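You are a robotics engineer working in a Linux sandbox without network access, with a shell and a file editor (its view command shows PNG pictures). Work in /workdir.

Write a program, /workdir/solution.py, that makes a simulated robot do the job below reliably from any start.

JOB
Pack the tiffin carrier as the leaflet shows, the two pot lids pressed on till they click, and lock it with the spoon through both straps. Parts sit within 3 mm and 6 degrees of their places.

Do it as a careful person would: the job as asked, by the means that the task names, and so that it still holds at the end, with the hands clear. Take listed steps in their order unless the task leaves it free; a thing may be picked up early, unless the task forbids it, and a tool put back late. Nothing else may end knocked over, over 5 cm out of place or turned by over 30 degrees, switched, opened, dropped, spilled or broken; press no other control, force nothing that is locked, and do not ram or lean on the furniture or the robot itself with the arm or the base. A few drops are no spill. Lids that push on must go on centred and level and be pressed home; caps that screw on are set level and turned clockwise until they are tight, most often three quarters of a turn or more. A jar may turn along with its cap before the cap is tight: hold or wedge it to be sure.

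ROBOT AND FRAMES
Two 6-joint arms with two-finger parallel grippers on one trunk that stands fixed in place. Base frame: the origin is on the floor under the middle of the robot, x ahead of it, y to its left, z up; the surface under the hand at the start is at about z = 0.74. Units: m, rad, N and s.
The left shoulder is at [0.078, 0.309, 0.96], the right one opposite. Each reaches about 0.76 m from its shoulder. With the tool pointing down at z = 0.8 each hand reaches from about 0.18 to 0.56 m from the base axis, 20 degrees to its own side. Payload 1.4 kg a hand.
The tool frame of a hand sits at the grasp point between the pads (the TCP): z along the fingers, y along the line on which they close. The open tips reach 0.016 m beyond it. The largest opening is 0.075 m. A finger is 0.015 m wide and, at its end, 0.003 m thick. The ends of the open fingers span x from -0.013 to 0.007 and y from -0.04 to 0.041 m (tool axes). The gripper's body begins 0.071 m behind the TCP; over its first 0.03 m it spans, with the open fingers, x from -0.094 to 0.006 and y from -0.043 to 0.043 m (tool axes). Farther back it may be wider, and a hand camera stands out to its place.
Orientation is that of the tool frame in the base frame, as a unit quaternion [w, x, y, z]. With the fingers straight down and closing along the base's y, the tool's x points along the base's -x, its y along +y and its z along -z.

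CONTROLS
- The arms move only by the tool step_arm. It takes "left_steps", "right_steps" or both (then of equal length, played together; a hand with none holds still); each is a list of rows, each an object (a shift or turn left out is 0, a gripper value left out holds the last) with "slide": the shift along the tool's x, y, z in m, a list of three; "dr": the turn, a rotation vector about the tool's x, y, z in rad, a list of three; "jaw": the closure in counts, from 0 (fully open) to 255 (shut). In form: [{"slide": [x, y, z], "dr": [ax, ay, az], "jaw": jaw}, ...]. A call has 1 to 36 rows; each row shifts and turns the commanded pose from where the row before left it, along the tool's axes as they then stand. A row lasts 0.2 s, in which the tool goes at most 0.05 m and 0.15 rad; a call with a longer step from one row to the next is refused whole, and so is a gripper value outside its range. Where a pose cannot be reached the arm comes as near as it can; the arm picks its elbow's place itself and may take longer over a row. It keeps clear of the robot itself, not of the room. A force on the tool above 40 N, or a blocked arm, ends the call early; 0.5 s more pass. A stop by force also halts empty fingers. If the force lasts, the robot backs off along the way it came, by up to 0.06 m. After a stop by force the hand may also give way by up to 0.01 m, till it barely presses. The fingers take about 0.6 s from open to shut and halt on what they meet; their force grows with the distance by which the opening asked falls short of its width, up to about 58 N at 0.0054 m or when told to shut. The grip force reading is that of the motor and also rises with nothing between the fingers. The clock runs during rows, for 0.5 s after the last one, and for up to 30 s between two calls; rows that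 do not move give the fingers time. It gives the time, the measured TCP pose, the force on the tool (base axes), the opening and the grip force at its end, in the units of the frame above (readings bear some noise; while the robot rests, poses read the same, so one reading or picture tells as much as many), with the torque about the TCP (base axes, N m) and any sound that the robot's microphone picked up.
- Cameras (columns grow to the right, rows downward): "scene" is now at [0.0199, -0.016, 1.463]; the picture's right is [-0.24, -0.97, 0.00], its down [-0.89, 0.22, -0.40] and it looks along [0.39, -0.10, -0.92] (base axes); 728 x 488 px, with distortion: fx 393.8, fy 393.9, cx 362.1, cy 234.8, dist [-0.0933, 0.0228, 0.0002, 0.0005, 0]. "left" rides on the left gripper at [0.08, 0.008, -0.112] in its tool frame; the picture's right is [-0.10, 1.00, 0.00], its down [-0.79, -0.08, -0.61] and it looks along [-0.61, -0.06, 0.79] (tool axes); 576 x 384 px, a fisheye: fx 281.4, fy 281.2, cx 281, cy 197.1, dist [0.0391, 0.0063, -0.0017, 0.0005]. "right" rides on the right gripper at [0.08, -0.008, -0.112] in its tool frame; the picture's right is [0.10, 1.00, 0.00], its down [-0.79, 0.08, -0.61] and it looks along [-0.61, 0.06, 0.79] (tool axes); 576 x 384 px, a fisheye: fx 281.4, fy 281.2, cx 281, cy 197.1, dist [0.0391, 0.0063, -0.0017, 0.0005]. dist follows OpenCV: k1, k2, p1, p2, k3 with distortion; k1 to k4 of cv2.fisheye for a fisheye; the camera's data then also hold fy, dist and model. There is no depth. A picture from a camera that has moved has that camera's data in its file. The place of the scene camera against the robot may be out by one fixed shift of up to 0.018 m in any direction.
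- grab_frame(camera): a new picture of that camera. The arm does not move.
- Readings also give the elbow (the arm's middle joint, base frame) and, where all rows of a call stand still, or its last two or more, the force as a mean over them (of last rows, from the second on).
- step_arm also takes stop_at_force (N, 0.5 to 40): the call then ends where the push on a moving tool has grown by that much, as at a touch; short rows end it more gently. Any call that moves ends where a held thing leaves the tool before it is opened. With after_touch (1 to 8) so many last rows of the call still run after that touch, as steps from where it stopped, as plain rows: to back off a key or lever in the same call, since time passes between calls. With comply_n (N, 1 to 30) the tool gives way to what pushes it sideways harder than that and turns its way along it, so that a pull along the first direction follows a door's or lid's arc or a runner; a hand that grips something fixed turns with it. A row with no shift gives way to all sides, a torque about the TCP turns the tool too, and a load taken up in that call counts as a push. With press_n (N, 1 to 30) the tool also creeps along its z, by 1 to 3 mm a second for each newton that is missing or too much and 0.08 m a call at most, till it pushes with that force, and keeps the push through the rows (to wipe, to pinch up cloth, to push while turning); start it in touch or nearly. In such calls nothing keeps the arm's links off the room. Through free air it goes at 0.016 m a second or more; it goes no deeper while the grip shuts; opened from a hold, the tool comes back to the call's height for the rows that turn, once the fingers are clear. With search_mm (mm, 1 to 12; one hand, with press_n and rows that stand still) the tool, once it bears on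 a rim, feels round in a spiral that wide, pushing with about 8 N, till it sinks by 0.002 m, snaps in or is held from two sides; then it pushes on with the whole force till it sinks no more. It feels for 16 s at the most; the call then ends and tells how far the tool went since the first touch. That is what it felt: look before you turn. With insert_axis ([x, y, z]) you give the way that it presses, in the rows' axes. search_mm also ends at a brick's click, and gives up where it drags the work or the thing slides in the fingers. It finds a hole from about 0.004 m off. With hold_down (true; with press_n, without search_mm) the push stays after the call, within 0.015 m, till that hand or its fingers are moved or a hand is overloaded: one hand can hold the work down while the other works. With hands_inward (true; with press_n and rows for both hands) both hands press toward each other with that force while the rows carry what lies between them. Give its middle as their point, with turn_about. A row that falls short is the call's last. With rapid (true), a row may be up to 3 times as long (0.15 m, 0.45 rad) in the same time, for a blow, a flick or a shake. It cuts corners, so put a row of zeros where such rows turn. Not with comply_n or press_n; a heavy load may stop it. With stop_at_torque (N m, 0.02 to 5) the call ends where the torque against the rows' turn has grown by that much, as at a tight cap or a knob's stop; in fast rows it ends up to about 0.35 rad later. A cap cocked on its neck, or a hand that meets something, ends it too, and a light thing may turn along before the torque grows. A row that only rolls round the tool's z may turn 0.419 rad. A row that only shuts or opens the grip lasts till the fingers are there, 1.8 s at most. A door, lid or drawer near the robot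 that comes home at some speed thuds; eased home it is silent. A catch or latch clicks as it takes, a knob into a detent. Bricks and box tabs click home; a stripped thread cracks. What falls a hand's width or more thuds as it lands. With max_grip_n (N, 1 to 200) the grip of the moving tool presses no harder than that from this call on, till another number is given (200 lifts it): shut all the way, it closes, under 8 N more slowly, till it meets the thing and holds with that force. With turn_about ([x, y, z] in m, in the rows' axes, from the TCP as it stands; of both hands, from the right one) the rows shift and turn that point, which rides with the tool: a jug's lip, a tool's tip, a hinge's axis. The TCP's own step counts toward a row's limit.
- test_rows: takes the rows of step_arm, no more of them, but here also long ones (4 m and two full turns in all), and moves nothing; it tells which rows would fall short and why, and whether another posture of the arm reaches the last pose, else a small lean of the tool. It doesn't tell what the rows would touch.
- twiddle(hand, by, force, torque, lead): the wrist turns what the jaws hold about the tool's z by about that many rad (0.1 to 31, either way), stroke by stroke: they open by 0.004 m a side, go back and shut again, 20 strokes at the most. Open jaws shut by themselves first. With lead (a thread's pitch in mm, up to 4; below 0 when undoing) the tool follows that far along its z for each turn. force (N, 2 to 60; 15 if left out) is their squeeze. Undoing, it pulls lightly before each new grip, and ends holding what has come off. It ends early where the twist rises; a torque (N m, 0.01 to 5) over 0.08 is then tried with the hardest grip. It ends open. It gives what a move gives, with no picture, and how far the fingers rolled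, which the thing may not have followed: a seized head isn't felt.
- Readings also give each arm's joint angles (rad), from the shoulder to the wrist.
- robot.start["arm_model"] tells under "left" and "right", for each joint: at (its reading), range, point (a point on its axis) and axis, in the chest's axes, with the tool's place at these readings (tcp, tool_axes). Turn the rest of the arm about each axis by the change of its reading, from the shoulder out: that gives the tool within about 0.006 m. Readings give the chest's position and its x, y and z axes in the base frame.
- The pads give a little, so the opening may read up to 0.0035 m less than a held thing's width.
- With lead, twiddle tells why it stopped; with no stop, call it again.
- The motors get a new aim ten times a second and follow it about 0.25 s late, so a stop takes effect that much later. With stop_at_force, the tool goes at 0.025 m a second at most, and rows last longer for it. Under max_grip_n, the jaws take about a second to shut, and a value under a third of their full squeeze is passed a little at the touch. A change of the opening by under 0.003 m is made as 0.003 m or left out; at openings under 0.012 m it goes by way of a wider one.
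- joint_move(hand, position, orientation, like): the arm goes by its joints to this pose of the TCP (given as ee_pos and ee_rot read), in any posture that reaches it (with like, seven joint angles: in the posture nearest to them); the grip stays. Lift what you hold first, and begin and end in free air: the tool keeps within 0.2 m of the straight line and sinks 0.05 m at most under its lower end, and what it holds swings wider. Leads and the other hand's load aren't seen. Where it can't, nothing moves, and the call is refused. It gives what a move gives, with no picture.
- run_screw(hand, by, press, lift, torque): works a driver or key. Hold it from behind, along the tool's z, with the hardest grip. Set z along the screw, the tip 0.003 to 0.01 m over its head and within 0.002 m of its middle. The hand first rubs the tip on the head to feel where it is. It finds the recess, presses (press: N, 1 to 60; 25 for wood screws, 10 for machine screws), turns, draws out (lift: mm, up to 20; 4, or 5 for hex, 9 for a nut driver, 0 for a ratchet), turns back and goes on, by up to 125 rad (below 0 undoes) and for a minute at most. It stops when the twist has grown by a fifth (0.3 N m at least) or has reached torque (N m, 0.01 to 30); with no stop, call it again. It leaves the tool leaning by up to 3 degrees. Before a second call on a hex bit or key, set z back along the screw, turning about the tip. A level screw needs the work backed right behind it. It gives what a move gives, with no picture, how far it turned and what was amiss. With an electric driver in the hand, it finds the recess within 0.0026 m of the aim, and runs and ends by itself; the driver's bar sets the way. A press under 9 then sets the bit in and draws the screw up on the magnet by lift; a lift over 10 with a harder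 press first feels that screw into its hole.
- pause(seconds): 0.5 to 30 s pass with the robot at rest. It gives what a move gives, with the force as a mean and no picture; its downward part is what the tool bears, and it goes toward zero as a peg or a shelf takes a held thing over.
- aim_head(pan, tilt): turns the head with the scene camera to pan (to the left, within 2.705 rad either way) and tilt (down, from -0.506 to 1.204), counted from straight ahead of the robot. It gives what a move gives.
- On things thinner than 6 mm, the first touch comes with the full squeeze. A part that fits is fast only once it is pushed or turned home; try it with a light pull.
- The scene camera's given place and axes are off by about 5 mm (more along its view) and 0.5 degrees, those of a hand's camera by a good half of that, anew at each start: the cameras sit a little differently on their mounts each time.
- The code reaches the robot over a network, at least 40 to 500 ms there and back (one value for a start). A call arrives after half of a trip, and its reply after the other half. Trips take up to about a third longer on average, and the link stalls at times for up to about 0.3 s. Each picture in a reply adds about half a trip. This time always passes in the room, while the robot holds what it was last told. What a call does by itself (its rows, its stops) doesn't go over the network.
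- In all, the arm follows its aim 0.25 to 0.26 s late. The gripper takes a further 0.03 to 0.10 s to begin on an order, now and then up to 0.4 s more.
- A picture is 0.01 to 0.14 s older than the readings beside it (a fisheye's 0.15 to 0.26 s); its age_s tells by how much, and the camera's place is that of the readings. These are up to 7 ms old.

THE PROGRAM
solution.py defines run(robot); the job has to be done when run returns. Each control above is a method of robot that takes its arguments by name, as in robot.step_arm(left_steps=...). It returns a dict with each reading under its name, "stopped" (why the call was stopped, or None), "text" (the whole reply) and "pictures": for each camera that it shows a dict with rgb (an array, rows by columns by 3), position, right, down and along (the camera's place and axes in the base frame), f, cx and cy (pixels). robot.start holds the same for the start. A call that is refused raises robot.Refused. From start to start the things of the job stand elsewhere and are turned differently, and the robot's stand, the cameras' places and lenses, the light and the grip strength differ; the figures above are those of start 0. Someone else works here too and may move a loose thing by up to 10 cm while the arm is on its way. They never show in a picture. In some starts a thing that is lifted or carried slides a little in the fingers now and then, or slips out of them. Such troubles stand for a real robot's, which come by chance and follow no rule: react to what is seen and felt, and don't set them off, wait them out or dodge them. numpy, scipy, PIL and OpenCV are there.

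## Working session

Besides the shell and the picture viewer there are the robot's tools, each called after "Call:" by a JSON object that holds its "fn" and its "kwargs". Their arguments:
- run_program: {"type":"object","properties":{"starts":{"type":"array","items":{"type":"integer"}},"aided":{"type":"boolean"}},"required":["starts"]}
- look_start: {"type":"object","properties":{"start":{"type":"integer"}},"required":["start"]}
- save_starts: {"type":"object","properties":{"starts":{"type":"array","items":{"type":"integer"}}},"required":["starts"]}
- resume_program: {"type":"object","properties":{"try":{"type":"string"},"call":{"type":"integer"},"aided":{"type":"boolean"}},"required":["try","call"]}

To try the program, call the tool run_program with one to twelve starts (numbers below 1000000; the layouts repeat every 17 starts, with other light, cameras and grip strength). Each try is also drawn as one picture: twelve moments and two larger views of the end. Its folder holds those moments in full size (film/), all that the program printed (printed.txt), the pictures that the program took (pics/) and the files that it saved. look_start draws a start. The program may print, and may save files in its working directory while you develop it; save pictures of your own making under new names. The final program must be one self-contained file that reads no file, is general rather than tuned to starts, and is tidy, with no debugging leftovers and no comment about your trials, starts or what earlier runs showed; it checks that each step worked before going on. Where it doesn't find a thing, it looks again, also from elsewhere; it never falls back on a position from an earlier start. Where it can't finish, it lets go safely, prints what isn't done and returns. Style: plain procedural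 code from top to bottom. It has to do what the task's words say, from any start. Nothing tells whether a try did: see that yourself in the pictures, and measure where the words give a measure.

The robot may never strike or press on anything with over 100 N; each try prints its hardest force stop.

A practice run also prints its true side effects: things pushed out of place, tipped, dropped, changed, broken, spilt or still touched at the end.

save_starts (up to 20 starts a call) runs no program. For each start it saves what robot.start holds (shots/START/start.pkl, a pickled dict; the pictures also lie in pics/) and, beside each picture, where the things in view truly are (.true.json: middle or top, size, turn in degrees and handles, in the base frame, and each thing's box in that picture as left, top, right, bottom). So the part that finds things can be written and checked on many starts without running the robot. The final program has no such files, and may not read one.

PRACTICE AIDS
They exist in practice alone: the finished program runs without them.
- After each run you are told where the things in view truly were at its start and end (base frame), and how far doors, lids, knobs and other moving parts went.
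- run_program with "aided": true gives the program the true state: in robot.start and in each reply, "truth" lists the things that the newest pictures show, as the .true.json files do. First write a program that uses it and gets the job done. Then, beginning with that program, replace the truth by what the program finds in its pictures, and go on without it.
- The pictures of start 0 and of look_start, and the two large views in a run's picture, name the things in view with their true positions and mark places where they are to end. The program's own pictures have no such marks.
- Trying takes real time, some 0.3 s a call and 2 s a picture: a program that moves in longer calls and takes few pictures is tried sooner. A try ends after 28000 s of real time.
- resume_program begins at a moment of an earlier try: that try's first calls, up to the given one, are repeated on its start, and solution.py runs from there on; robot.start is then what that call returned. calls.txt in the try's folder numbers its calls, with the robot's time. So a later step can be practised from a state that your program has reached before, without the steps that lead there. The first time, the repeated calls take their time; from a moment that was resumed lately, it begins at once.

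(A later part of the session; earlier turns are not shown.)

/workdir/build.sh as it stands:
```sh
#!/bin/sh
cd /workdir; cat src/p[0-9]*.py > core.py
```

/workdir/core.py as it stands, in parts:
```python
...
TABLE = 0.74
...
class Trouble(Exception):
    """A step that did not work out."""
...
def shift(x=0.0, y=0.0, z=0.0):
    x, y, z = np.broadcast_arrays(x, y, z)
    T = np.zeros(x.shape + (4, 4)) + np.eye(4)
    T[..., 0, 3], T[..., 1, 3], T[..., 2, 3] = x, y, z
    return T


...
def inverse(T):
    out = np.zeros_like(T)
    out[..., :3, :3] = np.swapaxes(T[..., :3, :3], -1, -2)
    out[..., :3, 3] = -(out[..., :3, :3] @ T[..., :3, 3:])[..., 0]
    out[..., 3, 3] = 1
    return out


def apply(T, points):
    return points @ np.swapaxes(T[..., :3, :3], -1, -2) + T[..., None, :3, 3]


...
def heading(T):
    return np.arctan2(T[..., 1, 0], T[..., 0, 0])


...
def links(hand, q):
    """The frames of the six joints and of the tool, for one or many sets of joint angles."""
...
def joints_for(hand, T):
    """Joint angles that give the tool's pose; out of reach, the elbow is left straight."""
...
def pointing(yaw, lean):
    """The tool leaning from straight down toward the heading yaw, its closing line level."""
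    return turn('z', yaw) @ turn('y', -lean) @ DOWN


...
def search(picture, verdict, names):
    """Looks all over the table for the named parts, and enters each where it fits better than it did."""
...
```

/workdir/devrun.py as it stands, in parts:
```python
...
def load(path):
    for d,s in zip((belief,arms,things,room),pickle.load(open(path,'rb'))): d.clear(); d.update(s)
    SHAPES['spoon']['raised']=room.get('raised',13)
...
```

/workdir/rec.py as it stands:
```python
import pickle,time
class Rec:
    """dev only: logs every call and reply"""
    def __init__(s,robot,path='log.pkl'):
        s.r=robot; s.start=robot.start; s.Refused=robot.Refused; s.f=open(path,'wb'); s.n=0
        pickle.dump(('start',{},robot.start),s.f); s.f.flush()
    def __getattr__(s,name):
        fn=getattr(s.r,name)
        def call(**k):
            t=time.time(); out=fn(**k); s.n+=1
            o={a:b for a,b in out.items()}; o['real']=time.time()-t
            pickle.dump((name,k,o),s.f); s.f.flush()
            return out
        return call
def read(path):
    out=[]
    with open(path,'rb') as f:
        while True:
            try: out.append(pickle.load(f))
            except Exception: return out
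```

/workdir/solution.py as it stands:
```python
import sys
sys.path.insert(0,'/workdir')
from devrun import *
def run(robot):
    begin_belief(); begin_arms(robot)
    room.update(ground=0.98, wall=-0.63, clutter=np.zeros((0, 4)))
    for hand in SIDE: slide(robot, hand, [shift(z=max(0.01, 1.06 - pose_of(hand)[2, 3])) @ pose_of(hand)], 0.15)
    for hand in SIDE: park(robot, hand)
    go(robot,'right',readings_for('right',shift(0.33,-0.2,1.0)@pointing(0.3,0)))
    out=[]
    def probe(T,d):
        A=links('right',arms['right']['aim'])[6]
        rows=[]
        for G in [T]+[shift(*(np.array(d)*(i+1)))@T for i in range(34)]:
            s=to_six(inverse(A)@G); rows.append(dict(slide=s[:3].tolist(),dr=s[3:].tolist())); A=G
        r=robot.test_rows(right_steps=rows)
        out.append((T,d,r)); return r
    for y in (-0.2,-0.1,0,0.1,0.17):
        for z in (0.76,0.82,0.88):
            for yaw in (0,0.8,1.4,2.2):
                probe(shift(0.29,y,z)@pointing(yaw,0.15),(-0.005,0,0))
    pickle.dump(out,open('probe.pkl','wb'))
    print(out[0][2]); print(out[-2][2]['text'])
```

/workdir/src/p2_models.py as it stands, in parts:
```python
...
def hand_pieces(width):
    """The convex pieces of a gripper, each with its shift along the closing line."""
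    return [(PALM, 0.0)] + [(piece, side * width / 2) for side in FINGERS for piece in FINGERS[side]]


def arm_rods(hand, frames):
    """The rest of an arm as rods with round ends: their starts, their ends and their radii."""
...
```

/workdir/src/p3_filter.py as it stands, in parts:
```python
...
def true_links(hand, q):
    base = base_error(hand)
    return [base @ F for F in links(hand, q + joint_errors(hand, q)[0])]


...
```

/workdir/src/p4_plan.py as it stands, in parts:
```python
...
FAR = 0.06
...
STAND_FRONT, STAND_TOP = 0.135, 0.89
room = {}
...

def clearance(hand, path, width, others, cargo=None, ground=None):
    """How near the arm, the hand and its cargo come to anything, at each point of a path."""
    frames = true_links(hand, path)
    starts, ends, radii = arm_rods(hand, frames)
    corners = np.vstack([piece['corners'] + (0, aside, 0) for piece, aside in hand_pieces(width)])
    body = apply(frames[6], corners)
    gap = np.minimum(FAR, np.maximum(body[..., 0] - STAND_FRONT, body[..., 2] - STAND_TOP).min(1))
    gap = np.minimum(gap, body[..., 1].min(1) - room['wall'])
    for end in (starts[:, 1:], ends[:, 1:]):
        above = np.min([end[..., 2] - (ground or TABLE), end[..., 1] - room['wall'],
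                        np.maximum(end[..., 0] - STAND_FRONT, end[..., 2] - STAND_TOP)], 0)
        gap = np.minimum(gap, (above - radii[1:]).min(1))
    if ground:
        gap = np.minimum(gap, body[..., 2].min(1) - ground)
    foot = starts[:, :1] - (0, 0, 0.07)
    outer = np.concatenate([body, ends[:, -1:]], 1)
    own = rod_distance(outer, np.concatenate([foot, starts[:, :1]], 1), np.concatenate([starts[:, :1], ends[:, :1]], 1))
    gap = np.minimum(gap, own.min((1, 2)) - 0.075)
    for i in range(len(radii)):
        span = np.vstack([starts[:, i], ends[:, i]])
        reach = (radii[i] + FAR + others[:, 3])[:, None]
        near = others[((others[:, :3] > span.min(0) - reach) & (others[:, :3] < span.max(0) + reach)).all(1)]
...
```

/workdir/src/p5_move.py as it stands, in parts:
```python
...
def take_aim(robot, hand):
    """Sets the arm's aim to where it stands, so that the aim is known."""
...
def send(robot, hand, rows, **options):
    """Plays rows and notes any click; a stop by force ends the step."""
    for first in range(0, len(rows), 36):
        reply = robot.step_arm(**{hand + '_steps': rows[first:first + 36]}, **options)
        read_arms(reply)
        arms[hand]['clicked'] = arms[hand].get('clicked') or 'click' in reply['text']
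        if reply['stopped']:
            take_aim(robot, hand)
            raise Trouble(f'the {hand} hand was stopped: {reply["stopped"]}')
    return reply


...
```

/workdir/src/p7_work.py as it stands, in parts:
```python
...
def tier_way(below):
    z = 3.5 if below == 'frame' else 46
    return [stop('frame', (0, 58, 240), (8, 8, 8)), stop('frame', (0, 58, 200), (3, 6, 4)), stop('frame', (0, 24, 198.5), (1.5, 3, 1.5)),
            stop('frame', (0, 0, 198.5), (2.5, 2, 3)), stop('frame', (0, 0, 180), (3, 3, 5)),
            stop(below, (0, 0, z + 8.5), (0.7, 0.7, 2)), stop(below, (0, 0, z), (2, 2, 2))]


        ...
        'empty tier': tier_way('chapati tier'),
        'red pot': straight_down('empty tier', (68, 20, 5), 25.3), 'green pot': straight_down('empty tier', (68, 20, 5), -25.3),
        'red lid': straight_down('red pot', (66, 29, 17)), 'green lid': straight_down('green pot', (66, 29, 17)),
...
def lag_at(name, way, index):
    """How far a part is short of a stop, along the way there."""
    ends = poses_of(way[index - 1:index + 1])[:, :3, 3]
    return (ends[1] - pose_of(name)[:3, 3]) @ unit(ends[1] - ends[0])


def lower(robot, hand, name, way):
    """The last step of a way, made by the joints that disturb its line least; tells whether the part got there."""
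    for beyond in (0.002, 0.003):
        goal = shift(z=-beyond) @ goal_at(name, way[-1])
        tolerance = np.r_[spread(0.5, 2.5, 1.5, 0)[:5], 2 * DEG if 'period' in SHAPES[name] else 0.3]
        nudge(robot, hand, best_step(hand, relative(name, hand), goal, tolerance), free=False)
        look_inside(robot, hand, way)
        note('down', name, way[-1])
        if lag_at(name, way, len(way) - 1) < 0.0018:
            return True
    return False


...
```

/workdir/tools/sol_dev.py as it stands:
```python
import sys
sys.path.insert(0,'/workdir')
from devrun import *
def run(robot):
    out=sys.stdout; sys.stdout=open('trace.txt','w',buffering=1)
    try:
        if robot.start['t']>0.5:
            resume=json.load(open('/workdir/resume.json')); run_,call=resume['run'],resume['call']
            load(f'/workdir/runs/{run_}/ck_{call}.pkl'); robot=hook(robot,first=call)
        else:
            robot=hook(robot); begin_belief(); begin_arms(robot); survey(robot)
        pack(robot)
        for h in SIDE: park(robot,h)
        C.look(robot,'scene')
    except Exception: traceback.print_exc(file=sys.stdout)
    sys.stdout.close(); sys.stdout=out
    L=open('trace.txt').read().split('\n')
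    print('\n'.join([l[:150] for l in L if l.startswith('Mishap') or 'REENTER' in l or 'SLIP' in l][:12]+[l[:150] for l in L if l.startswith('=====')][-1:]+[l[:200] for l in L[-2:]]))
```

```bash
cd /workdir && cp tools/sol_dev.py solution.py && cat > tools/b1.py <<'EOF'
from dev import *
import re
out=pickle.load(open('/workdir/runs/016_start23/probe.pkl','rb'))
for T,d,r in out:
    t=r['text']; m=re.search(r'\(row (\d+): ([^;]*);',t)
    yaw=heading(T@inverse(pointing(0,0.15)))
    if not m: print(T[:3,3],f'{yaw:.1f} free'); continue
    k=int(m.group(1)); G=shift(*(np.array(d)*(k-1.5)))@T; q=joints_for('right',G); F=links('right',q)
    corners=np.vstack([p['corners']+(0,a,0) for p,a in hand_pieces(0.075)]); B=apply(F[6],corners)
    s,e,rad=arm_rods('right',F); i=np.argmin(B[:,0])
    if 'body' in m.group(2): print(T[1:3,3],f'{yaw:.1f} x {G[0,3]:.3f}','hand',(B[i]*1e3).round(),'cam',(e[-1]*1e3).round(),'j5',(e[4]*1e3).round(),'j4',(e[2]*1e3).round(),'mot',(e[5]*1e3).round(), q)
    else: print(T[1:3,3],f'{yaw:.1f} x {G[0,3]:.3f}',m.group(2)[:30])
EOF
cd tools && python b1.py
```

```text
[-0.2   0.76] 0.0 x 0.272 hand [ 253. -243.  842.] cam [ 168. -208.  864.] j5 [ 353. -173.  940.] j4 [ 282. -204. 1004.] mot [ 289. -200.  945.] [0.41 0.3  2.48 0.23 1.63 0.4 ]
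[-0.2   0.76] 0.8 x 0.237 hand [ 179. -167.  826.] cam [ 170. -281.  864.] j5 [ 308. -152.  941.] j4 [ 241. -192. 1004.] mot [ 249. -188.  945.] [ 0.54  0.22  2.6   0.18  1.53 -0.26]
[-0.2   0.76] 1.4 x 0.227 hand [ 161. -206.  826.] cam [ 218. -304.  864.] j5 [ 286. -143.  938.] j4 [ 224. -186. 1005.] mot [ 230. -184.  945.] [ 0.61  0.18  2.65  0.2   1.46 -0.79]
[-0.2   0.76] 2.2 x 0.262 hand [ 160. -169.  842.] cam [ 331. -280.  864.] j5 [ 310. -150.  930.] j4 [ 252. -184. 1005.] mot [ 253. -187.  945.] [ 0.54  0.25  2.55  0.36  1.42 -1.66]
[-0.2   0.82] 0.0 x 0.172 hand [ 153. -243.  902.] cam [  68. -208.  924.] j5 [ 245. -159.  999.] j4 [ 184. -205. 1064.] mot [ 189. -200. 1005.] [ 0.65 -0.25  2.71  0.57  1.66  0.65]
[-0.2   0.82] 0.8 x 0.207 hand [ 149. -167.  886.] cam [ 140. -281.  924.] j5 [ 275. -148. 1001.] j4 [ 212. -193. 1064.] mot [ 219. -188. 1005.] [ 0.62 -0.12  2.61  0.51  1.54 -0.18]
[-0.2   0.82] 1.4 x 0.217 hand [ 151. -206.  886.] cam [ 208. -304.  924.] j5 [ 275. -142.  998.] j4 [ 214. -186. 1065.] mot [ 220. -184. 1005.] [ 0.64 -0.09  2.58  0.54  1.47 -0.76]
[-0.2   0.82] 2.2 x 0.227 hand [ 125. -169.  902.] cam [ 296. -280.  924.] j5 [ 271. -145.  991.] j4 [ 216. -185. 1065.] mot [ 218. -187. 1005.] [ 0.63 -0.08  2.57  0.65  1.42 -1.57]
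[-0.2   0.88] 0.0 x 0.127 hand [ 108. -243.  962.] cam [  23. -208.  984.] j5 [ 190. -149. 1058.] j4 [ 141. -206. 1125.] mot [ 144. -200. 1065.] [ 0.86 -0.56  2.61  1.    1.68  0.85]
[-0.2   0.88] 0.8 x 0.197 hand [ 139. -167.  946.] cam [ 130. -281.  984.] j5 [ 264. -146. 1061.] j4 [ 202. -193. 1124.] mot [ 209. -188. 1065.] [ 0.65 -0.3   2.47  0.83  1.55 -0.15]
[-0.2   0.88] 1.4 x 0.137 hand [  71. -206.  946.] cam [ 128. -304.  984.] j5 [ 179. -126. 1060.] j4 [ 135. -190. 1124.] mot [ 140. -184. 1065.] [ 0.97 -0.52  2.59  0.93  1.51 -0.42]
[-0.2   0.88] 2.2 x 0.142 hand [  40. -169.  962.] cam [ 211. -280.  984.] j5 [ 167. -127. 1055.] j4 [ 129. -188. 1125.] mot [ 133. -187. 1065.] [ 1.01 -0.53  2.59  1.02  1.43 -1.18]
[-0.1   0.76] 0.0 x 0.272 hand [ 253. -143.  842.] cam [ 168. -108.  864.] j5 [342. -56. 939.] j4 [ 285. -105. 1005.] mot [ 289. -100.  945.] [0.71 0.45 2.23 0.34 1.67 0.71]
[-0.1   0.76] 0.8 x 0.237 hand [179. -67. 826.] cam [ 170. -181.  864.] j5 [295. -36. 941.] j4 [ 243.  -95. 1004.] mot [249. -88. 945.] [0.84 0.39 2.33 0.27 1.58 0.04]
[-0.1   0.76] 1.4 x 0.227 hand [ 161. -106.  826.] cam [ 218. -204.  864.] j5 [272. -29. 940.] j4 [ 225.  -89. 1004.] mot [230. -84. 945.] [ 0.91  0.37  2.37  0.27  1.5  -0.49]
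[-0.1   0.76] 2.2 x 0.262 hand [160. -69. 842.] cam [ 331. -180.  864.] j5 [297. -34. 933.] j4 [ 250.  -87. 1005.] mot [253. -87. 945.] [ 0.84  0.42  2.28  0.41  1.42 -1.35]
[-0.1   0.82] 0.0 x 0.172 hand [ 153. -143.  902.] cam [  68. -108.  924.] j5 [228. -43. 997.] j4 [ 188. -105. 1065.] mot [ 189. -100. 1005.] [0.99 0.06 2.43 0.57 1.7  0.99]
[-0.1   0.82] 0.8 x 0.207 hand [149. -67. 886.] cam [ 140. -181.  924.] j5 [ 261.  -33. 1001.] j4 [ 214.  -95. 1064.] mot [ 219.  -88. 1005.] [0.93 0.15 2.34 0.51 1.59 0.12]
[-0.1   0.82] 1.4 x 0.217 hand [ 151. -106.  886.] cam [ 208. -204.  924.] j5 [ 261.  -27. 1000.] j4 [ 215.  -90. 1064.] mot [ 220.  -84. 1005.] [ 0.94  0.16  2.31  0.53  1.5  -0.46]
[-0.1   0.82] 2.2 x 0.227 hand [125. -69. 902.] cam [ 296. -180.  924.] j5 [256. -30. 994.] j4 [ 215.  -88. 1065.] mot [ 218.  -87. 1005.] [ 0.94  0.17  2.31  0.62  1.43 -1.25]
[ 0.29 -0.1   0.88] 0.0 free
[ 0.29 -0.1   0.88] 0.8 free
[ 0.29 -0.1   0.88] 1.4 free
[ 0.29 -0.1   0.88] 2.2 free
[0.   0.76] 0.0 x 0.272 hand [253. -43. 842.] cam [168.  -8. 864.] j5 [332.  54. 937.] j4 [ 287.   -5. 1005.] mot [289.  -0. 945.] [0.91 0.66 1.87 0.53 1.69 0.91]
[0.   0.76] 0.8 x 0.237 hand [179.  33. 826.] cam [170. -81. 864.] j5 [285.  71. 941.] j4 [ 245.    4. 1004.] mot [249.  12. 945.] [1.02 0.61 1.95 0.43 1.6  0.22]
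[0.   0.76] 1.4 x 0.227 hand [161.  -6. 826.] cam [ 218. -104.  864.] j5 [262.  78. 941.] j4 [ 226.    9. 1004.] mot [230.  16. 945.] [ 1.08  0.6   1.98  0.43  1.52 -0.32]
[0.   0.76] 2.2 x 0.262 hand [160.  31. 842.] cam [331. -80. 864.] j5 [287.  73. 935.] j4 [ 249.   11. 1005.] mot [253.  13. 945.] [ 1.02  0.63  1.91  0.54  1.43 -1.17]
[0.   0.82] 0.0 x 0.172 hand [153. -43. 902.] cam [ 68.  -8. 924.] j5 [218.  62. 995.] j4 [ 189.   -4. 1065.] mot [ 189.   -0. 1005.] [1.16 0.37 2.04 0.67 1.71 1.15]
[0.   0.82] 0.8 x 0.207 hand [149.  33. 886.] cam [140. -81. 924.] j5 [ 251.   73. 1001.] j4 [ 216.    4. 1064.] mot [ 219.   12. 1005.] [1.1  0.43 1.95 0.62 1.61 0.29]
[0.   0.82] 1.4 x 0.217 hand [151.  -6. 886.] cam [ 208. -104.  924.] j5 [ 251.   78. 1001.] j4 [ 216.    9. 1064.] mot [ 220.   16. 1005.] [ 1.1   0.44  1.93  0.62  1.53 -0.29]
[0.   0.82] 2.2 x 0.227 hand [125.  31. 902.] cam [296. -80. 924.] j5 [247.  76. 996.] j4 [ 214.   10. 1065.] mot [ 218.   13. 1005.] [ 1.11  0.44  1.93  0.7   1.44 -1.09]
[0.29 0.   0.88] 0.0 free
[0.29 0.   0.88] 0.8 free
[0.29 0.   0.88] 1.4 free
[0.29 0.   0.88] 2.2 free
[0.1  0.76] 0.0 x 0.272 hand [253.  57. 842.] cam [168.  92. 864.] j5 [325. 159. 936.] j4 [ 288.   95. 1005.] mot [289. 100. 945.] [1.05 0.93 1.35 0.79 1.7  1.04]
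[0.1  0.76] 0.8 x 0.237 hand [179. 133. 826.] cam [170.  19. 864.] j5 [279. 175. 941.] j4 [ 246.  104. 1004.] mot [249. 112. 945.] [1.14 0.89 1.43 0.68 1.62 0.34]
[0.1  0.76] 1.4 x 0.227 hand [161.  94. 826.] cam [218.  -4. 864.] j5 [256. 181. 941.] j4 [ 227.  108. 1004.] mot [230. 116. 945.] [ 1.18  0.87  1.46  0.66  1.54 -0.21]
[0.1  0.76] 2.2 x 0.262 hand [160. 131. 842.] cam [331.  20. 864.] j5 [280. 177. 936.] j4 [ 249.  110. 1005.] mot [253. 113. 945.] [ 1.14  0.91  1.38  0.77  1.44 -1.06]
[0.1  0.82] 0.0 x 0.172 hand [153.  57. 902.] cam [ 68.  92. 924.] j5 [212. 165. 994.] j4 [ 190.   97. 1065.] mot [ 189.  100. 1005.] [1.25 0.68 1.54 0.87 1.71 1.25]
[0.1  0.82] 0.8 x 0.207 hand [149. 133. 886.] cam [140.  19. 924.] j5 [ 245.  176. 1000.] j4 [ 217.  104. 1064.] mot [ 219.  112. 1005.] [1.2  0.74 1.44 0.82 1.63 0.4 ]
[0.1  0.82] 1.4 x 0.217 hand [151.  94. 886.] cam [208.  -4. 924.] j5 [ 245.  181. 1001.] j4 [ 217.  108. 1064.] mot [ 220.  116. 1005.] [ 1.2   0.76  1.41  0.83  1.54 -0.19]
[0.1  0.82] 2.2 x 0.227 hand [125. 131. 902.] cam [296.  20. 924.] j5 [240. 178. 997.] j4 [ 214.  109. 1065.] mot [ 218.  113. 1005.] [ 1.21  0.76  1.41  0.89  1.45 -0.98]
[0.29 0.1  0.88] 0.0 free
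[0.29 0.1  0.88] 0.8 free
[0.29 0.1  0.88] 1.4 free
[0.29 0.1  0.88] 2.2 free
[0.17 0.76] 0.0 x 0.272 hand [253. 127. 842.] cam [168. 162. 864.] j5 [321. 231. 936.] j4 [ 289.  166. 1005.] mot [289. 170. 945.] [1.11 1.24 0.73 1.1  1.71 1.11]
[0.17 0.76] 0.8 x 0.237 hand [179. 203. 826.] cam [170.  89. 864.] j5 [275. 246. 940.] j4 [ 247.  174. 1004.] mot [249. 182. 945.] [1.2  1.18 0.86 0.96 1.63 0.39]
[0.17 0.76] 1.4 x 0.227 hand [161. 164. 826.] cam [218.  66. 864.] j5 [253. 252. 941.] j4 [ 227.  178. 1004.] mot [230. 186. 945.] [ 1.23  1.16  0.9   0.94  1.55 -0.16]
[0.17 0.76] 2.2 x 0.262 hand [160. 201. 842.] cam [331.  90. 864.] j5 [276. 248. 936.] j4 [ 249.  180. 1005.] mot [253. 183. 945.] [ 1.19  1.22  0.78  1.06  1.44 -1.  ]
[0.17 0.82] 0.0 x 0.172 hand [153. 127. 902.] cam [ 68. 162. 924.] j5 [209. 235. 994.] j4 [ 190.  167. 1065.] mot [ 189.  170. 1005.] [1.3  0.96 1.03 1.11 1.72 1.3 ]
[0.17 0.82] 0.8 x 0.292 the arm can't take that pose f
[0.17 0.82] 1.4 x 0.292 the arm can't take that pose f
[0.17 0.82] 2.2 x 0.227 hand [125. 201. 902.] cam [296.  90. 924.] j5 [237. 250. 997.] j4 [ 215.  179. 1065.] mot [ 218.  183. 1005.] [ 1.26  1.07  0.82  1.16  1.45 -0.94]
[0.17 0.88] 0.0 x 0.292 joint 4 at its end (1 is at th
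[0.17 0.88] 0.8 x 0.292 joint 4 at its end (1 is at th
[0.17 0.88] 1.4 x 0.292 joint 4 at its end (1 is at th
[0.17 0.88] 2.2 x 0.292 joint 4 at its end (1 is at th
```

```bash
cd /workdir/tools && cat > b2.py <<'EOF'
from dev import *
import collections,re
for run in sys.argv[1:]:
    L=read(glob.glob(f'/workdir/runs/{run}*')[0]+'/log.pkl')
    keys=collections.Counter(k for n,a,o in L for k in o); print({k:v for k,v in keys.items() if not k.startswith(('left_','right_'))})
    for i,(n,a,o) in enumerate(L):
        for k in o:
            if 'reach' in k or 'short' in k or 'sound' in k or 'hear' in k: print(i,k,str(o[k])[:150])
EOF
python b2.py 015_start23 015_start32 | head -30; cat f7.py; cat f8.py
```

```text
{'stopped': 517, 'text': 517, 't': 315, 'chest position': 315, 'chest axes': 315, 'head pan, tilt': 315, 'pictures': 517, 'arm_model': 1, 'real': 516, "left joints allow a turn about the tool's z of": 54, "right joints allow a turn about the tool's z of": 257, 'taken': 202, 'left hand out of reach, approached as far as the arm can': 1, 'right hand out of reach, approached as far as the arm can': 17}
441 left hand out of reach, approached as far as the arm can row 2 (row 2: the arm would meet the robot's body; short by 0.004 m and 0.0 rad)
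455 right hand out of reach, approached as far as the arm can row 1 (row 1: the arm would meet the robot's body; short by 0.005 m and 0.017 rad)
461 right hand out of reach, approached as far as the arm can row 6 (row 6: the arm would meet the robot's body; short by 0.009 m and 0.0 rad)
470 right hand out of reach, approached as far as the arm can row 7 (row 7: joint 4 at its end (1 is at the shoulder); short by 0.01 m and 0.017 rad)
474 right hand out of reach, approached as far as the arm can row 8 (row 8: the arm would meet the robot's body; short by 0.012 m and 0.052 rad)
476 right hand out of reach, approached as far as the arm can row 2 (row 2: joint 4 at its end (1 is at the shoulder); short by 0.045 m and 0.035 rad)
480 right hand out of reach, approached as far as the arm can row 2 (row 2: the arm would meet the robot's body; short by 0.005 m and 0.0 rad)
481 right hand out of reach, approached as far as the arm can row 1 (row 1: the arm would meet the robot's body; short by 0.042 m and 0.017 rad)
483 right hand out of reach, approached as far as the arm can row 3 (row 3: joint 4 at its end (1 is at the shoulder); short by 0.021 m and 0.017 rad)
487 right hand out of reach, approached as far as the arm can row 3 (row 3: the arm would meet the robot's body; short by 0.011 m and 0.0 rad)
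488 right hand out of reach, approached as far as the arm can row 1 (row 1: the arm would meet the robot's body; short by 0.037 m and 0.017 rad)
493 right hand out of reach, approached as far as the arm can row 5 (row 5: joint 4 at its end (1 is at the shoulder); short by 0.013 m and 0.0 rad)
494 right hand out of reach, approached as far as the arm can row 1 (row 1: joint 4 at its end (1 is at the shoulder); short by 0.042 m and 0.035 rad)
498 right hand out of reach, approached as far as the arm can row 2 (row 2: joint 4 at its end (1 is at the shoulder); short by 0.015 m and 0.087 rad)
501 right hand out of reach, approached as far as the arm can row 1 (row 1: joint 4 at its end (1 is at the shoulder); short by 0.046 m and 0.052 rad)
506 right hand out of reach, approached as far as the arm can row 1 (row 1: the arm would meet the robot's body; short by 0.008 m and 0.017 rad)
512 right hand out of reach, approached as far as the arm can row 2 (row 2: the arm would meet the robot's body; short by 0.008 m and 0.0 rad)
513 right hand out of reach, approached as far as the arm can row 1 (row 1: the arm would meet the robot's body; short by 0.023 m and 0.017 rad)
{'stopped': 861, 'text': 861, 't': 497, 'chest position': 497, 'chest axes': 497, 'head pan, tilt': 497, 'pictures': 861, 'arm_model': 1, 'real': 860, "left joints allow a turn about the tool's z of": 59, "right joints allow a turn about the tool's z of": 434, 'taken': 364}
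"""costs of the pot ways against height / reach"""
import sys; sys.path.insert(0,'/workdir')
from devrun import *
begin_belief()
for h in SIDE: arms[h]=dict(q=PARKED[h],width=0.075,load=np.zeros(3),load_at=np.zeros(3))
def setup(r,ang,delta,upto):
    things.clear(); room['clutter']=np.zeros((0,4))
    p=SHOULDER['right'][:2,3]+r*np.array([np.cos(ang),np.sin(ang)])
    set_thing('frame','table',shift(*p)@turn('z',ang-np.pi+delta*DEG),0.001)
    for n,w in WAYS.items():
        if n==upto: break
        set_thing(n,w[-1]['reference'],w[-1]['pose'],0.001)
def best(name,way):
    o=options(name,poses_of(way),('right',)); L=o['least'][1].min(-1); res=[]
    for g in np.argsort(L)[:20]:
        if L[g]<np.inf:
            c,e=full_cost(o,(1,g)); res.append((c,g))
    if not res or min(res)[0]==np.inf: return 'inf'
    c,g=min(res); return '%.1f/%.0f'%(c,np.arctan2(-o['tools'][g][0,2],-o['tools'][g][2,2])/DEG*-1)
if __name__=='__main__':
  for delta in (0,12):
    for r in (0.30,0.33,0.36,0.39,0.41):
        print('d',delta,'r',r,end=': ')
        for n,y in (('red pot',25.3),('green pot',-25.3)):
            setup(r,0.5,delta,n); print(n,[best(n,straight_down('empty tier',(z,20,5),y)) for z in (20,60,75,95)],end=' ')
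        for n in ('red lid','green lid'):
            setup(r,0.5,delta,n); print(n,[best(n,straight_down(n[:-3]+'pot',(z,29,17))) for z in (55,70,90)],end=' ')
        print()
"""plans only"""
import sys; sys.path.insert(0,'/workdir')
from devrun import *
for lay in eval(sys.argv[1]):
    load(f'/tmp/room{lay}.pkl' if len(sys.argv)<3 else sorted(glob.glob(f'/workdir/runs/{sys.argv[2]}_start{lay}/ck_*.pkl'),key=lambda f:int(f.split('_')[-1][:-4]))[0]); print(lay,end=' '); t00=time.time()
    for h in SIDE: arms[h].update(q=PARKED)
    last=None
    for k in range(40):
        if packed('spoon'): break
        name,way=next_errand(); t=time.time()
        try: leg=plan(name,way)
        except Trouble: print(f' !!{name}',end=''); set_thing(name,way[-1]['reference'],way[-1]['pose'],0.001); continue
        at=leg['way'][-1]; set_thing(name,at['reference'],at['pose'],0.001)
        print(f" {name[:3]+name[-1] if name!=last else '>'}:{leg['hand'][0]}{leg['cost']:.1f}/{tilt(leg['grasp']@DOWN)/DEG:.0f}",end=(f'({time.time()-t:.0f}s)' if time.time()-t>8 else '')); last=name
    F=pose_of('frame'); print(' @',(F[:2,3]*1e3).round(),' T',round(time.time()-t00),flush=True)
```

```bash
cd /workdir && python - <<'EOF'
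import re
def sub(f,a,b,n=1):
    s=open(f).read(); assert s.count(a)>=1,(f,a); open(f,'w').write(s.replace(a,b) if n==0 else s.replace(a,b,n))
f='src/p4_plan.py'
sub(f,'''def clearance(hand, path, width, others, cargo=None, ground=None):
    """How near the arm, the hand and its cargo come to anything, at each point of a path."""
    frames = true_links(hand, path)
    starts, ends, radii = arm_rods(hand, frames)
    corners = np.vstack([piece['corners'] + (0, aside, 0) for piece, aside in hand_pieces(width)])
    body = apply(frames[6], corners)
    gap = np.minimum(FAR, np.maximum(body[..., 0] - STAND_FRONT, body[..., 2] - STAND_TOP).min(1))
    gap = np.minimum(gap, body[..., 1].min(1) - room['wall'])
    for end in (starts[:, 1:], ends[:, 1:]):
        above = np.min([end[..., 2] - (ground or TABLE), end[..., 1] - room['wall'],
                        np.maximum(end[..., 0] - STAND_FRONT, end[..., 2] - STAND_TOP)], 0)
        gap = np.minimum(gap, (above - radii[1:]).min(1))
    if ground:
''','''def off_stand(hand, path, corners):
    """The gap to the zone round the robot's stand that the arm refuses to enter, going by its readings."""
    frames = links(hand, path)
    starts, ends, radii = arm_rods(hand, frames)
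    points = np.concatenate([apply(frames[6], corners), starts[:, 1:], ends[:, 1:]], 1)
    gaps = np.maximum(points[..., 0] - STAND_FRONT - 0.024, points[..., 2] - STAND_TOP - 0.012)
    return (gaps - np.r_[np.zeros(len(corners)), radii[1:], radii[1:]]).min(1)


def clearance(hand, path, width, others, cargo=None, ground=None):
    """How near the arm, the hand and its cargo come to anything, at each point of a path."""
    frames = true_links(hand, path)
    starts, ends, radii = arm_rods(hand, frames)
    corners = np.vstack([piece['corners'] + (0, aside, 0) for piece, aside in hand_pieces(width)])
    body = apply(frames[6], corners)
    gap = np.minimum(np.minimum(FAR, off_stand(hand, path, corners)), body[..., 1].min(1) - room['wall'])
    for end in (starts[:, 1:], ends[:, 1:]):
        above = np.minimum(end[..., 2] - (ground or TABLE), end[..., 1] - room['wall'])
        gap = np.minimum(gap, (above - radii[1:]).min(1))
    if ground:
''')
f='src/p5_move.py'
sub(f,'''        if reply['stopped']:
            take_aim(robot, hand)
            raise Trouble(f'the {hand} hand was stopped: {reply["stopped"]}')
''','''        if reply['stopped'] or 'out of reach' in reply['text']:
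            take_aim(robot, hand)
            raise Trouble(f'the {hand} hand was stopped: {reply["stopped"] or "out of reach"}')
''')
f='src/p7_work.py'
sub(f,"z = 3.5 if below == 'frame' else 46","z = 3.5 if below == 'frame' else 45")
sub(f,"(68, 20, 5), 25.3","(68, 20, 8.8), 25.3"); sub(f,"(68, 20, 5), -25.3","(68, 20, 8.8), -25.3")
sub(f,"if lag_at(name, way, len(way) - 1) < 0.0018:","if lag_at(name, way, len(way) - 1) < (0.0045 if way[-1]['reference'] == 'table' else 0.0018):")
EOF
./build.sh; echo '{"run": "015_start32", "call": 436}' > resume.json; cd tools; export OMP_NUM_THREADS=1; ls /tmp/room*.pkl; timeout 550 python f8.py "(19,21,27)"
```

```text
/tmp/room19.pkl
/tmp/room21.pkl
/tmp/room23.pkl
/tmp/room28.pkl
/tmp/room32.pkl
19  gred:l0.2/8 frae:l2.5/40 ricr:l0.2/16 >:r0.2/16 inn1:r0.8/0 curr:l0.1/16 >:r0.5/16 inn2:r0.6/8 char:r0.2/16 >:r0.2/16 inn3:r0.4/16 empr:l0.1/16 >:r0.4/16 redt:l10.3/56(10s) >:r0.8/8 gret:l0.4/16(12s) >:r1.0/0 redd:r1.0/8 gred:r1.0/0 topd:r0.1/16 hane:r0.7/20 spon:r2.4/8 @ [287. -20.]  T 45
21  hane:r0.2/16 frae:r0.5/16 ricr:l0.2/16 >:r0.2/16 inn1:r0.6/8 curr:l0.2/8 >:r0.1/16 inn2:r0.5/8 char:r0.2/16 inn3:r0.3/16 empr:l0.1/8 >:r0.1/16 redt:l4.9/48(8s) >:r0.8/8 gret:l1.5/32(8s) >:r0.9/0 redd:r1.7/16 gred:r0.9/0 topd:r0.1/16 hane:r0.1/16 spon:r2.8/11 @ [ 375. -125.]  T 29Traceback (most recent call last):
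  File "/workdir/tools/f8.py", line 5, in <module>
    load(f'/tmp/room{lay}.pkl' if len(sys.argv)<3 else sorted(glob.glob(f'/workdir/runs/{sys.argv[2]}_start{lay}/ck_*.pkl'),key=lambda f:int(f.split('_')[-1][:-4]))[0]); print(lay,end=' '); t00=time.time()
    ~~~~^^^^^^^^^^^^^^^^^^^^^^^^^^^^^^^^^^^^^^^^^^^^^^^^^^^^^^^^^^^^^^^^^^^^^^^^^^^^^^^^^^^^^^^^^^^^^^^^^^^^^^^^^^^^^^^^^^^^^^^^^^^^^^^^^^^^^^^^^^^^^^^^^^^^^^^^^^^^^^^^
  File "/workdir/devrun.py", line 45, in load
    for d,s in zip((belief,arms,things,room),pickle.load(open(path,'rb'))): d.clear(); d.update(s)
                                                         ~~~~^^^^^^^^^^^
FileNotFoundError: [Errno 2] No such file or directory: '/tmp/room27.pkl'
```

Call:
{"fn": "resume_program", "kwargs": {"try": "015_start32", "call": 436}}

```text
start 32: the program ran to its end; ended at 1365 s after 398 calls; force stops 2, the hardest at 40 N; side effects: tf spoon is still touched; picture: runs/017_start32/film.png
truly, at the start (base frame, m): tiffin frame middle [0.41, -0.107, 0.854], turned -89.0 degrees; rice tier middle [0.499, 0.051, 0.765], turned -82.0 degrees; inner lid middle [0.342, -0.262, 0.747], turned -84.0 degrees; curry tier middle [0.547, 0.224, 0.765], turned 147.0 degrees; inner lid middle [0.448, -0.412, 0.747], turned -99.0 degrees; chapati tier middle [0.325, 0.088, 0.765], turned -88.0 degrees; inner lid middle [0.525, -0.255, 0.747], turned -75.0 degrees; empty tier middle [0.298, 0.243, 0.765], turned -86.0 degrees; green chutney pot middle [0.405, 0.313, 0.753], turned -127.0 degrees; red pickle pot middle [0.478, 0.368, 0.753], turned 135.0 degrees; top lid middle [0.466, -0.548, 0.75], turned -97.0 degrees; carrying handle middle [0.268, -0.071, 0.764], turned -94.0 degrees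; locking spoon middle [0.624, -0.439, 0.756], turned -126.0 degrees; green pot lid middle [0.241, -0.38, 0.745], turned 113.0 degrees; red pot lid middle [0.211, -0.206, 0.745], turned 174.0 degrees; gauge tube middle [0.49, 0.47, 0.822], turned -90.0 degrees
truly, at the end (base frame, m): tiffin frame middle [0.363, -0.121, 0.854], turned -136.0 degrees; rice tier middle [0.364, -0.12, 0.77], turned -135.0 degrees; curry tier middle [0.364, -0.12, 0.815], turned 45.0 degrees; chapati tier middle [0.363, -0.119, 0.86], turned -136.0 degrees; empty tier middle [0.363, -0.119, 0.905], turned -136.0 degrees; green chutney pot middle [0.345, -0.1, 0.901], turned 78.0 degrees; top lid middle [0.363, -0.118, 0.936], turned -27.0 degrees; carrying handle middle [0.362, -0.121, 0.971], turned -135.0 degrees; locking spoon middle [0.321, 0.179, 0.752], turned -120.0 degrees; green pot lid middle [0.345, -0.1, 0.912], turned 125.0 degrees; red pot lid middle [0.384, -0.139, 0.92], turned 23.0 degrees; sealing ring middle [0.345, 0.48, 0.745], turned -90.0 degrees; tube holder middle [0.49, 0.47, 0.757], turned -90.0 degrees; gauge tube middle [0.49, 0.47, 0.822], turned -90.0 degrees
   SLIP red pot 27 34 [-4.2 -0.1  4.7 -0.3  5.6  0.2]
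   SLIP red pot 22 31 [ 6.7 -0.1 -6.9 -0.8 -6.7 -0.2]
   SLIP red lid 15 28 [-1.7  0.1  6.5  0.5  3.1 -0.5]
Mishap with the green lid: the green lid is not between the fingers.
Mishap with the green lid: the green lid is not where it was.
Mishap with the spoon: the right hand was stopped: stopped in row 4 (right hand): the force on the tool passed its limit at 40 N (the readings are fro
===== spoon right 1.4 lean 25 [75.2 -1.1 10.1] table [330.  90.]
core.Trouble: the right hand was stopped: stopped in row 4 (right hand): the force on the tool passed its limit at 40 N (the readings are from after the stop); the commanded pose is now the measured o
```

View /workdir/runs/017_start32/film.png

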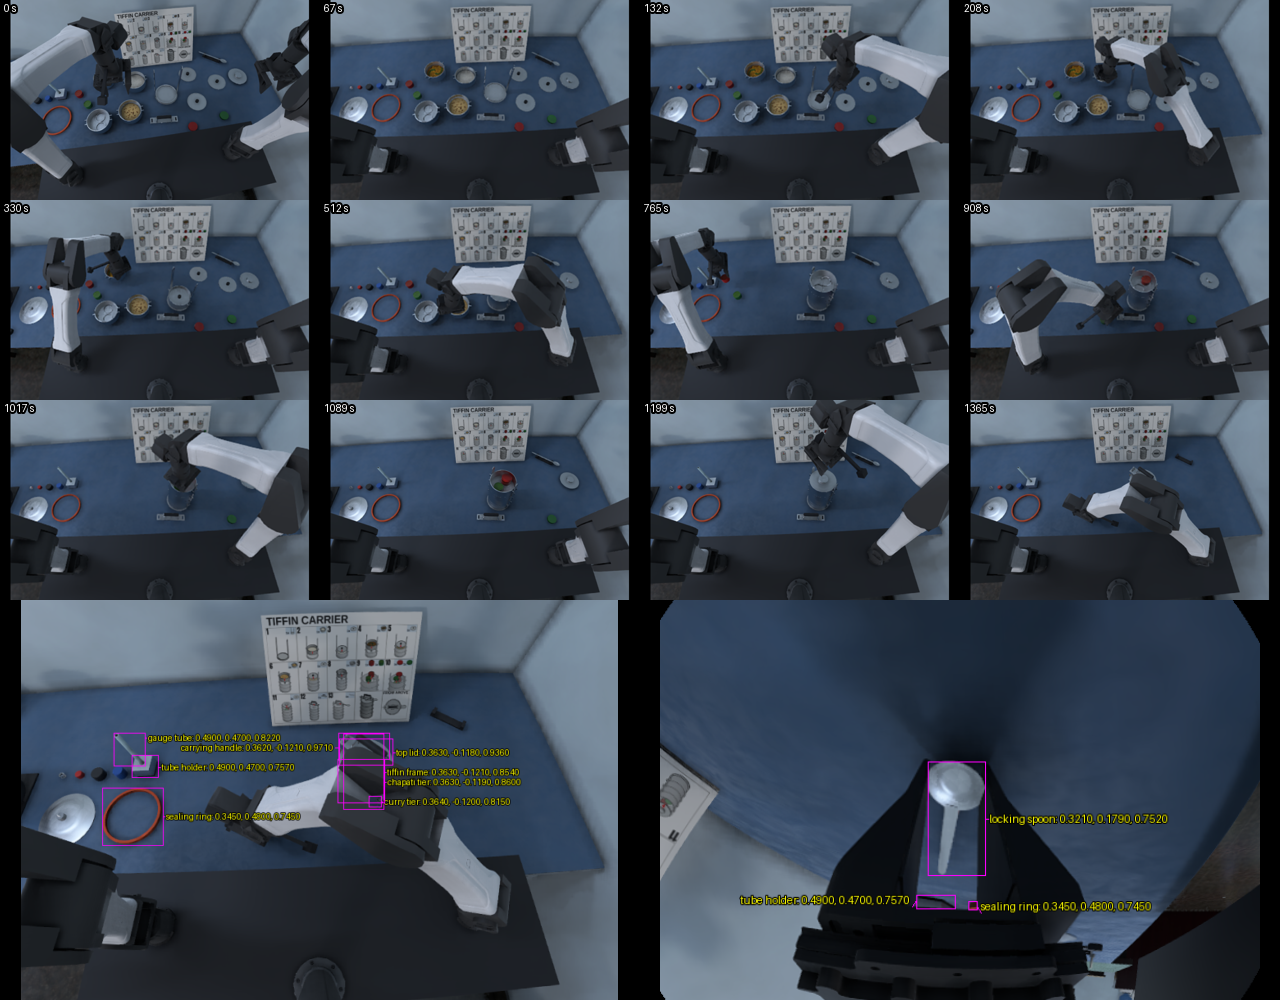

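```bash
cd /workdir && grep -n "checkpoint\|=====\|Mishap" runs/017_start32/trace.txt | cut -c1-130; grep -v "^   m\[" runs/017_start32/trace.txt | sed -n '/===== red pot right/,/===== green pot left/p' | cut -c1-140
```

```text
1: == checkpoint errand at call 436
3:===== red pot left 0.3 lean 8 [-1.3  0.  30.9] table [270.  50.]
24: == checkpoint red_pot_hover at call 454
36: == checkpoint errand at call 461
38:===== red pot right 0.9 lean 8 [ 1.3  0.  30.9] empty tier [ 387.8 -143.8]
80: == checkpoint red_pot_hover at call 498
107: == checkpoint errand at call 516
109:===== green pot left 0.3 lean 8 [-1.3  0.  30.9] table [270.  50.]
127: == checkpoint green_pot_hover at call 531
139: == checkpoint errand at call 538
141:===== green pot right 1.0 lean 0 [ 0.  0. 31.] empty tier [ 353.4 -108.1]
165: == checkpoint green_pot_hover at call 558
177: == checkpoint errand at call 565
179:===== red lid right 2.2 lean 16 [ 2.5  0.  18.7] red pot [ 387.4 -143.8]
204: == checkpoint red_lid_hover at call 586
235: == checkpoint errand at call 606
237:===== green lid right 1.4 lean 0 [ 0.  0. 19.] green pot [ 353.4 -106.9]
244:Mishap with the green lid: the green lid is not between the fingers.
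248: == checkpoint errand at call 617
250:===== green lid right 1.4 lean 8 [ 1.3  0.  18.9] green pot [ 353.5 -106.8]
255:Mishap with the green lid: the green lid is not where it was.
259: == checkpoint errand at call 625
261:===== green lid right 1.4 lean 0 [ 0.  0. 19.] green pot [ 353.5 -106.8]
284: == checkpoint green_lid_hover at call 644
314: == checkpoint errand at call 664
316:===== top lid right 0.1 lean 16 [-2.5  0.  27.2] empty tier [ 370.5 -125.8]
350: == checkpoint top_lid_hover at call 691
362: == checkpoint errand at call 698
364:===== handle right 0.5 lean 20 [-2.5  1.8 47.5] frame [ 369.5 -127.8]
393: == checkpoint handle_hover at call 720
405: == checkpoint errand at call 727
407:===== spoon right 1.4 lean 25 [75.2 -1.1 10.1] table [330.  90.]
428: == checkpoint spoon_hover at call 746
441:Mishap with the spoon: the right hand was stopped: stopped in row 4 (right hand): the force on the tool passed its limit at 40
448: == checkpoint spoon_hover at call 760
===== red pot right 0.9 lean 8 [ 1.3  0.  30.9] empty tier [ 387.8 -143.8]
   p[466] right frae:0.95/3
   p[468] right frae:0.97/0
   p[471] right frae:0.99/0
   p[473] right frae:0.90/2
   p[475] right frae:0.88/1 redt:1.00/1
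   p[478] right frae:0.95/0 redt:1.00/1
  in hand [ 1.7  0.2  0.2  0.4 -1.3 -0.7] 0.0389
   p[480] right empr:0.95/2 frae:0.94/3 redt:0.92/0
  arrive[480] red pot @empty 0,68: [2.6 -0.3 -1.7 -0.1 -0.9 0.0] +-[0.3 0.2 0.7 0.5 0.5]
   p[482] right empr:0.94/1 frae:0.94/1 redt:0.92/0
  aligned[482] red pot @empty 0,68: [1.0 -0.0 -1.3 -0.1 -0.6 0.0] +-[0.3 0.2 0.7 0.5 0.6]
   SLIP red pot 27 34 [-4.2 -0.1  4.7 -0.3  5.6  0.2]
   p[484] right empr:1.00/2 frae:0.91/0 redt:1.00/0
  arrive[484] red pot @empty 0,20: [-0.9 4.7 6.6 5.7 0.6 0.0] +-[0.5 0.2 0.8 0.4 0.3]
   p[488] right empr:1.00/2 frae:0.94/1 redt:0.83/1
   p[490] right empr:1.00/0 frae:0.97/1 redt:0.92/1
   p[495] right empr:1.00/1 frae:0.94/1 redt:0.83/0
   p[498] right empr:1.00/0 frae:0.94/0 redt:0.83/0
  aligned[498] red pot @empty 0,20: [-0.1 -0.3 -0.4 0.5 0.4 0.0] +-[0.4 0.3 0.6 0.5 0.4]
 == checkpoint red_pot_hover at call 498
  aligned[498] red pot @empty 0,20: [-0.1 -0.3 -0.4 0.5 0.4 0.0] +-[0.4 0.3 0.6 0.5 0.4]
   p[500] right empr:0.95/5 frae:0.94/5 redt:0.83/0
  down[500] red pot @empty 0,9: [-0.5 1.2 2.3 0.2 -0.1 -0.0] +-[0.4 0.2 0.6 0.6 0.5]
   p[502] right empr:0.94/2 frae:0.94/4 redt:0.75/1
  down[502] red pot @empty 0,9: [-0.7 1.2 2.1 0.2 0.4 0.0] +-[0.5 0.2 0.6 0.6 0.6]
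   p[504] right empr:0.97/1 frae:0.92/1 redt:0.75/1
   SLIP red pot 22 31 [ 6.7 -0.1 -6.9 -0.8 -6.7 -0.2]
   p[506] right empr:0.97/2 frae:0.94/6 redt:0.79/0
   p[509] right empr:0.95/0 frae:0.94/0 redt:0.64/0
  aligned[509] red pot @empty 0,20: [1.7 0.6 0.6 -0.1 0.1 -0.0] +-[0.4 0.3 0.7 0.6 0.5]
   p[511] right empr:0.89/1 frae:0.93/0 redt:0.69/0
  down[511] red pot @empty 1,9: [-0.7 -1.2 -0.4 -0.8 -0.7 0.0] +-[0.3 0.3 0.7 0.6 0.4]
   p[514] right empr:0.95/1 frae:0.97/1 redt!:0.54/15
  left[514] red pot @empty 0,9: [-1.2 -1.3 -0.3 -0.7 -0.3 0.0] +-[1.5 1.5 1.5 1.2 1.2]
   p[516] right empr:0.95/1 frae:0.94/0 redt!:0.42/11
  left[516] red pot @empty 0,9: [-1.2 -1.3 -0.3 -0.7 -0.3 0.0] +-[1.5 1.5 1.5 1.2 1.2]
 == checkpoint errand at call 516
   p[517] scene empr:0.93/3 frae:0.89/1
===== green pot left 0.3 lean 8 [-1.3  0.  30.9] table [270.  50.]
```

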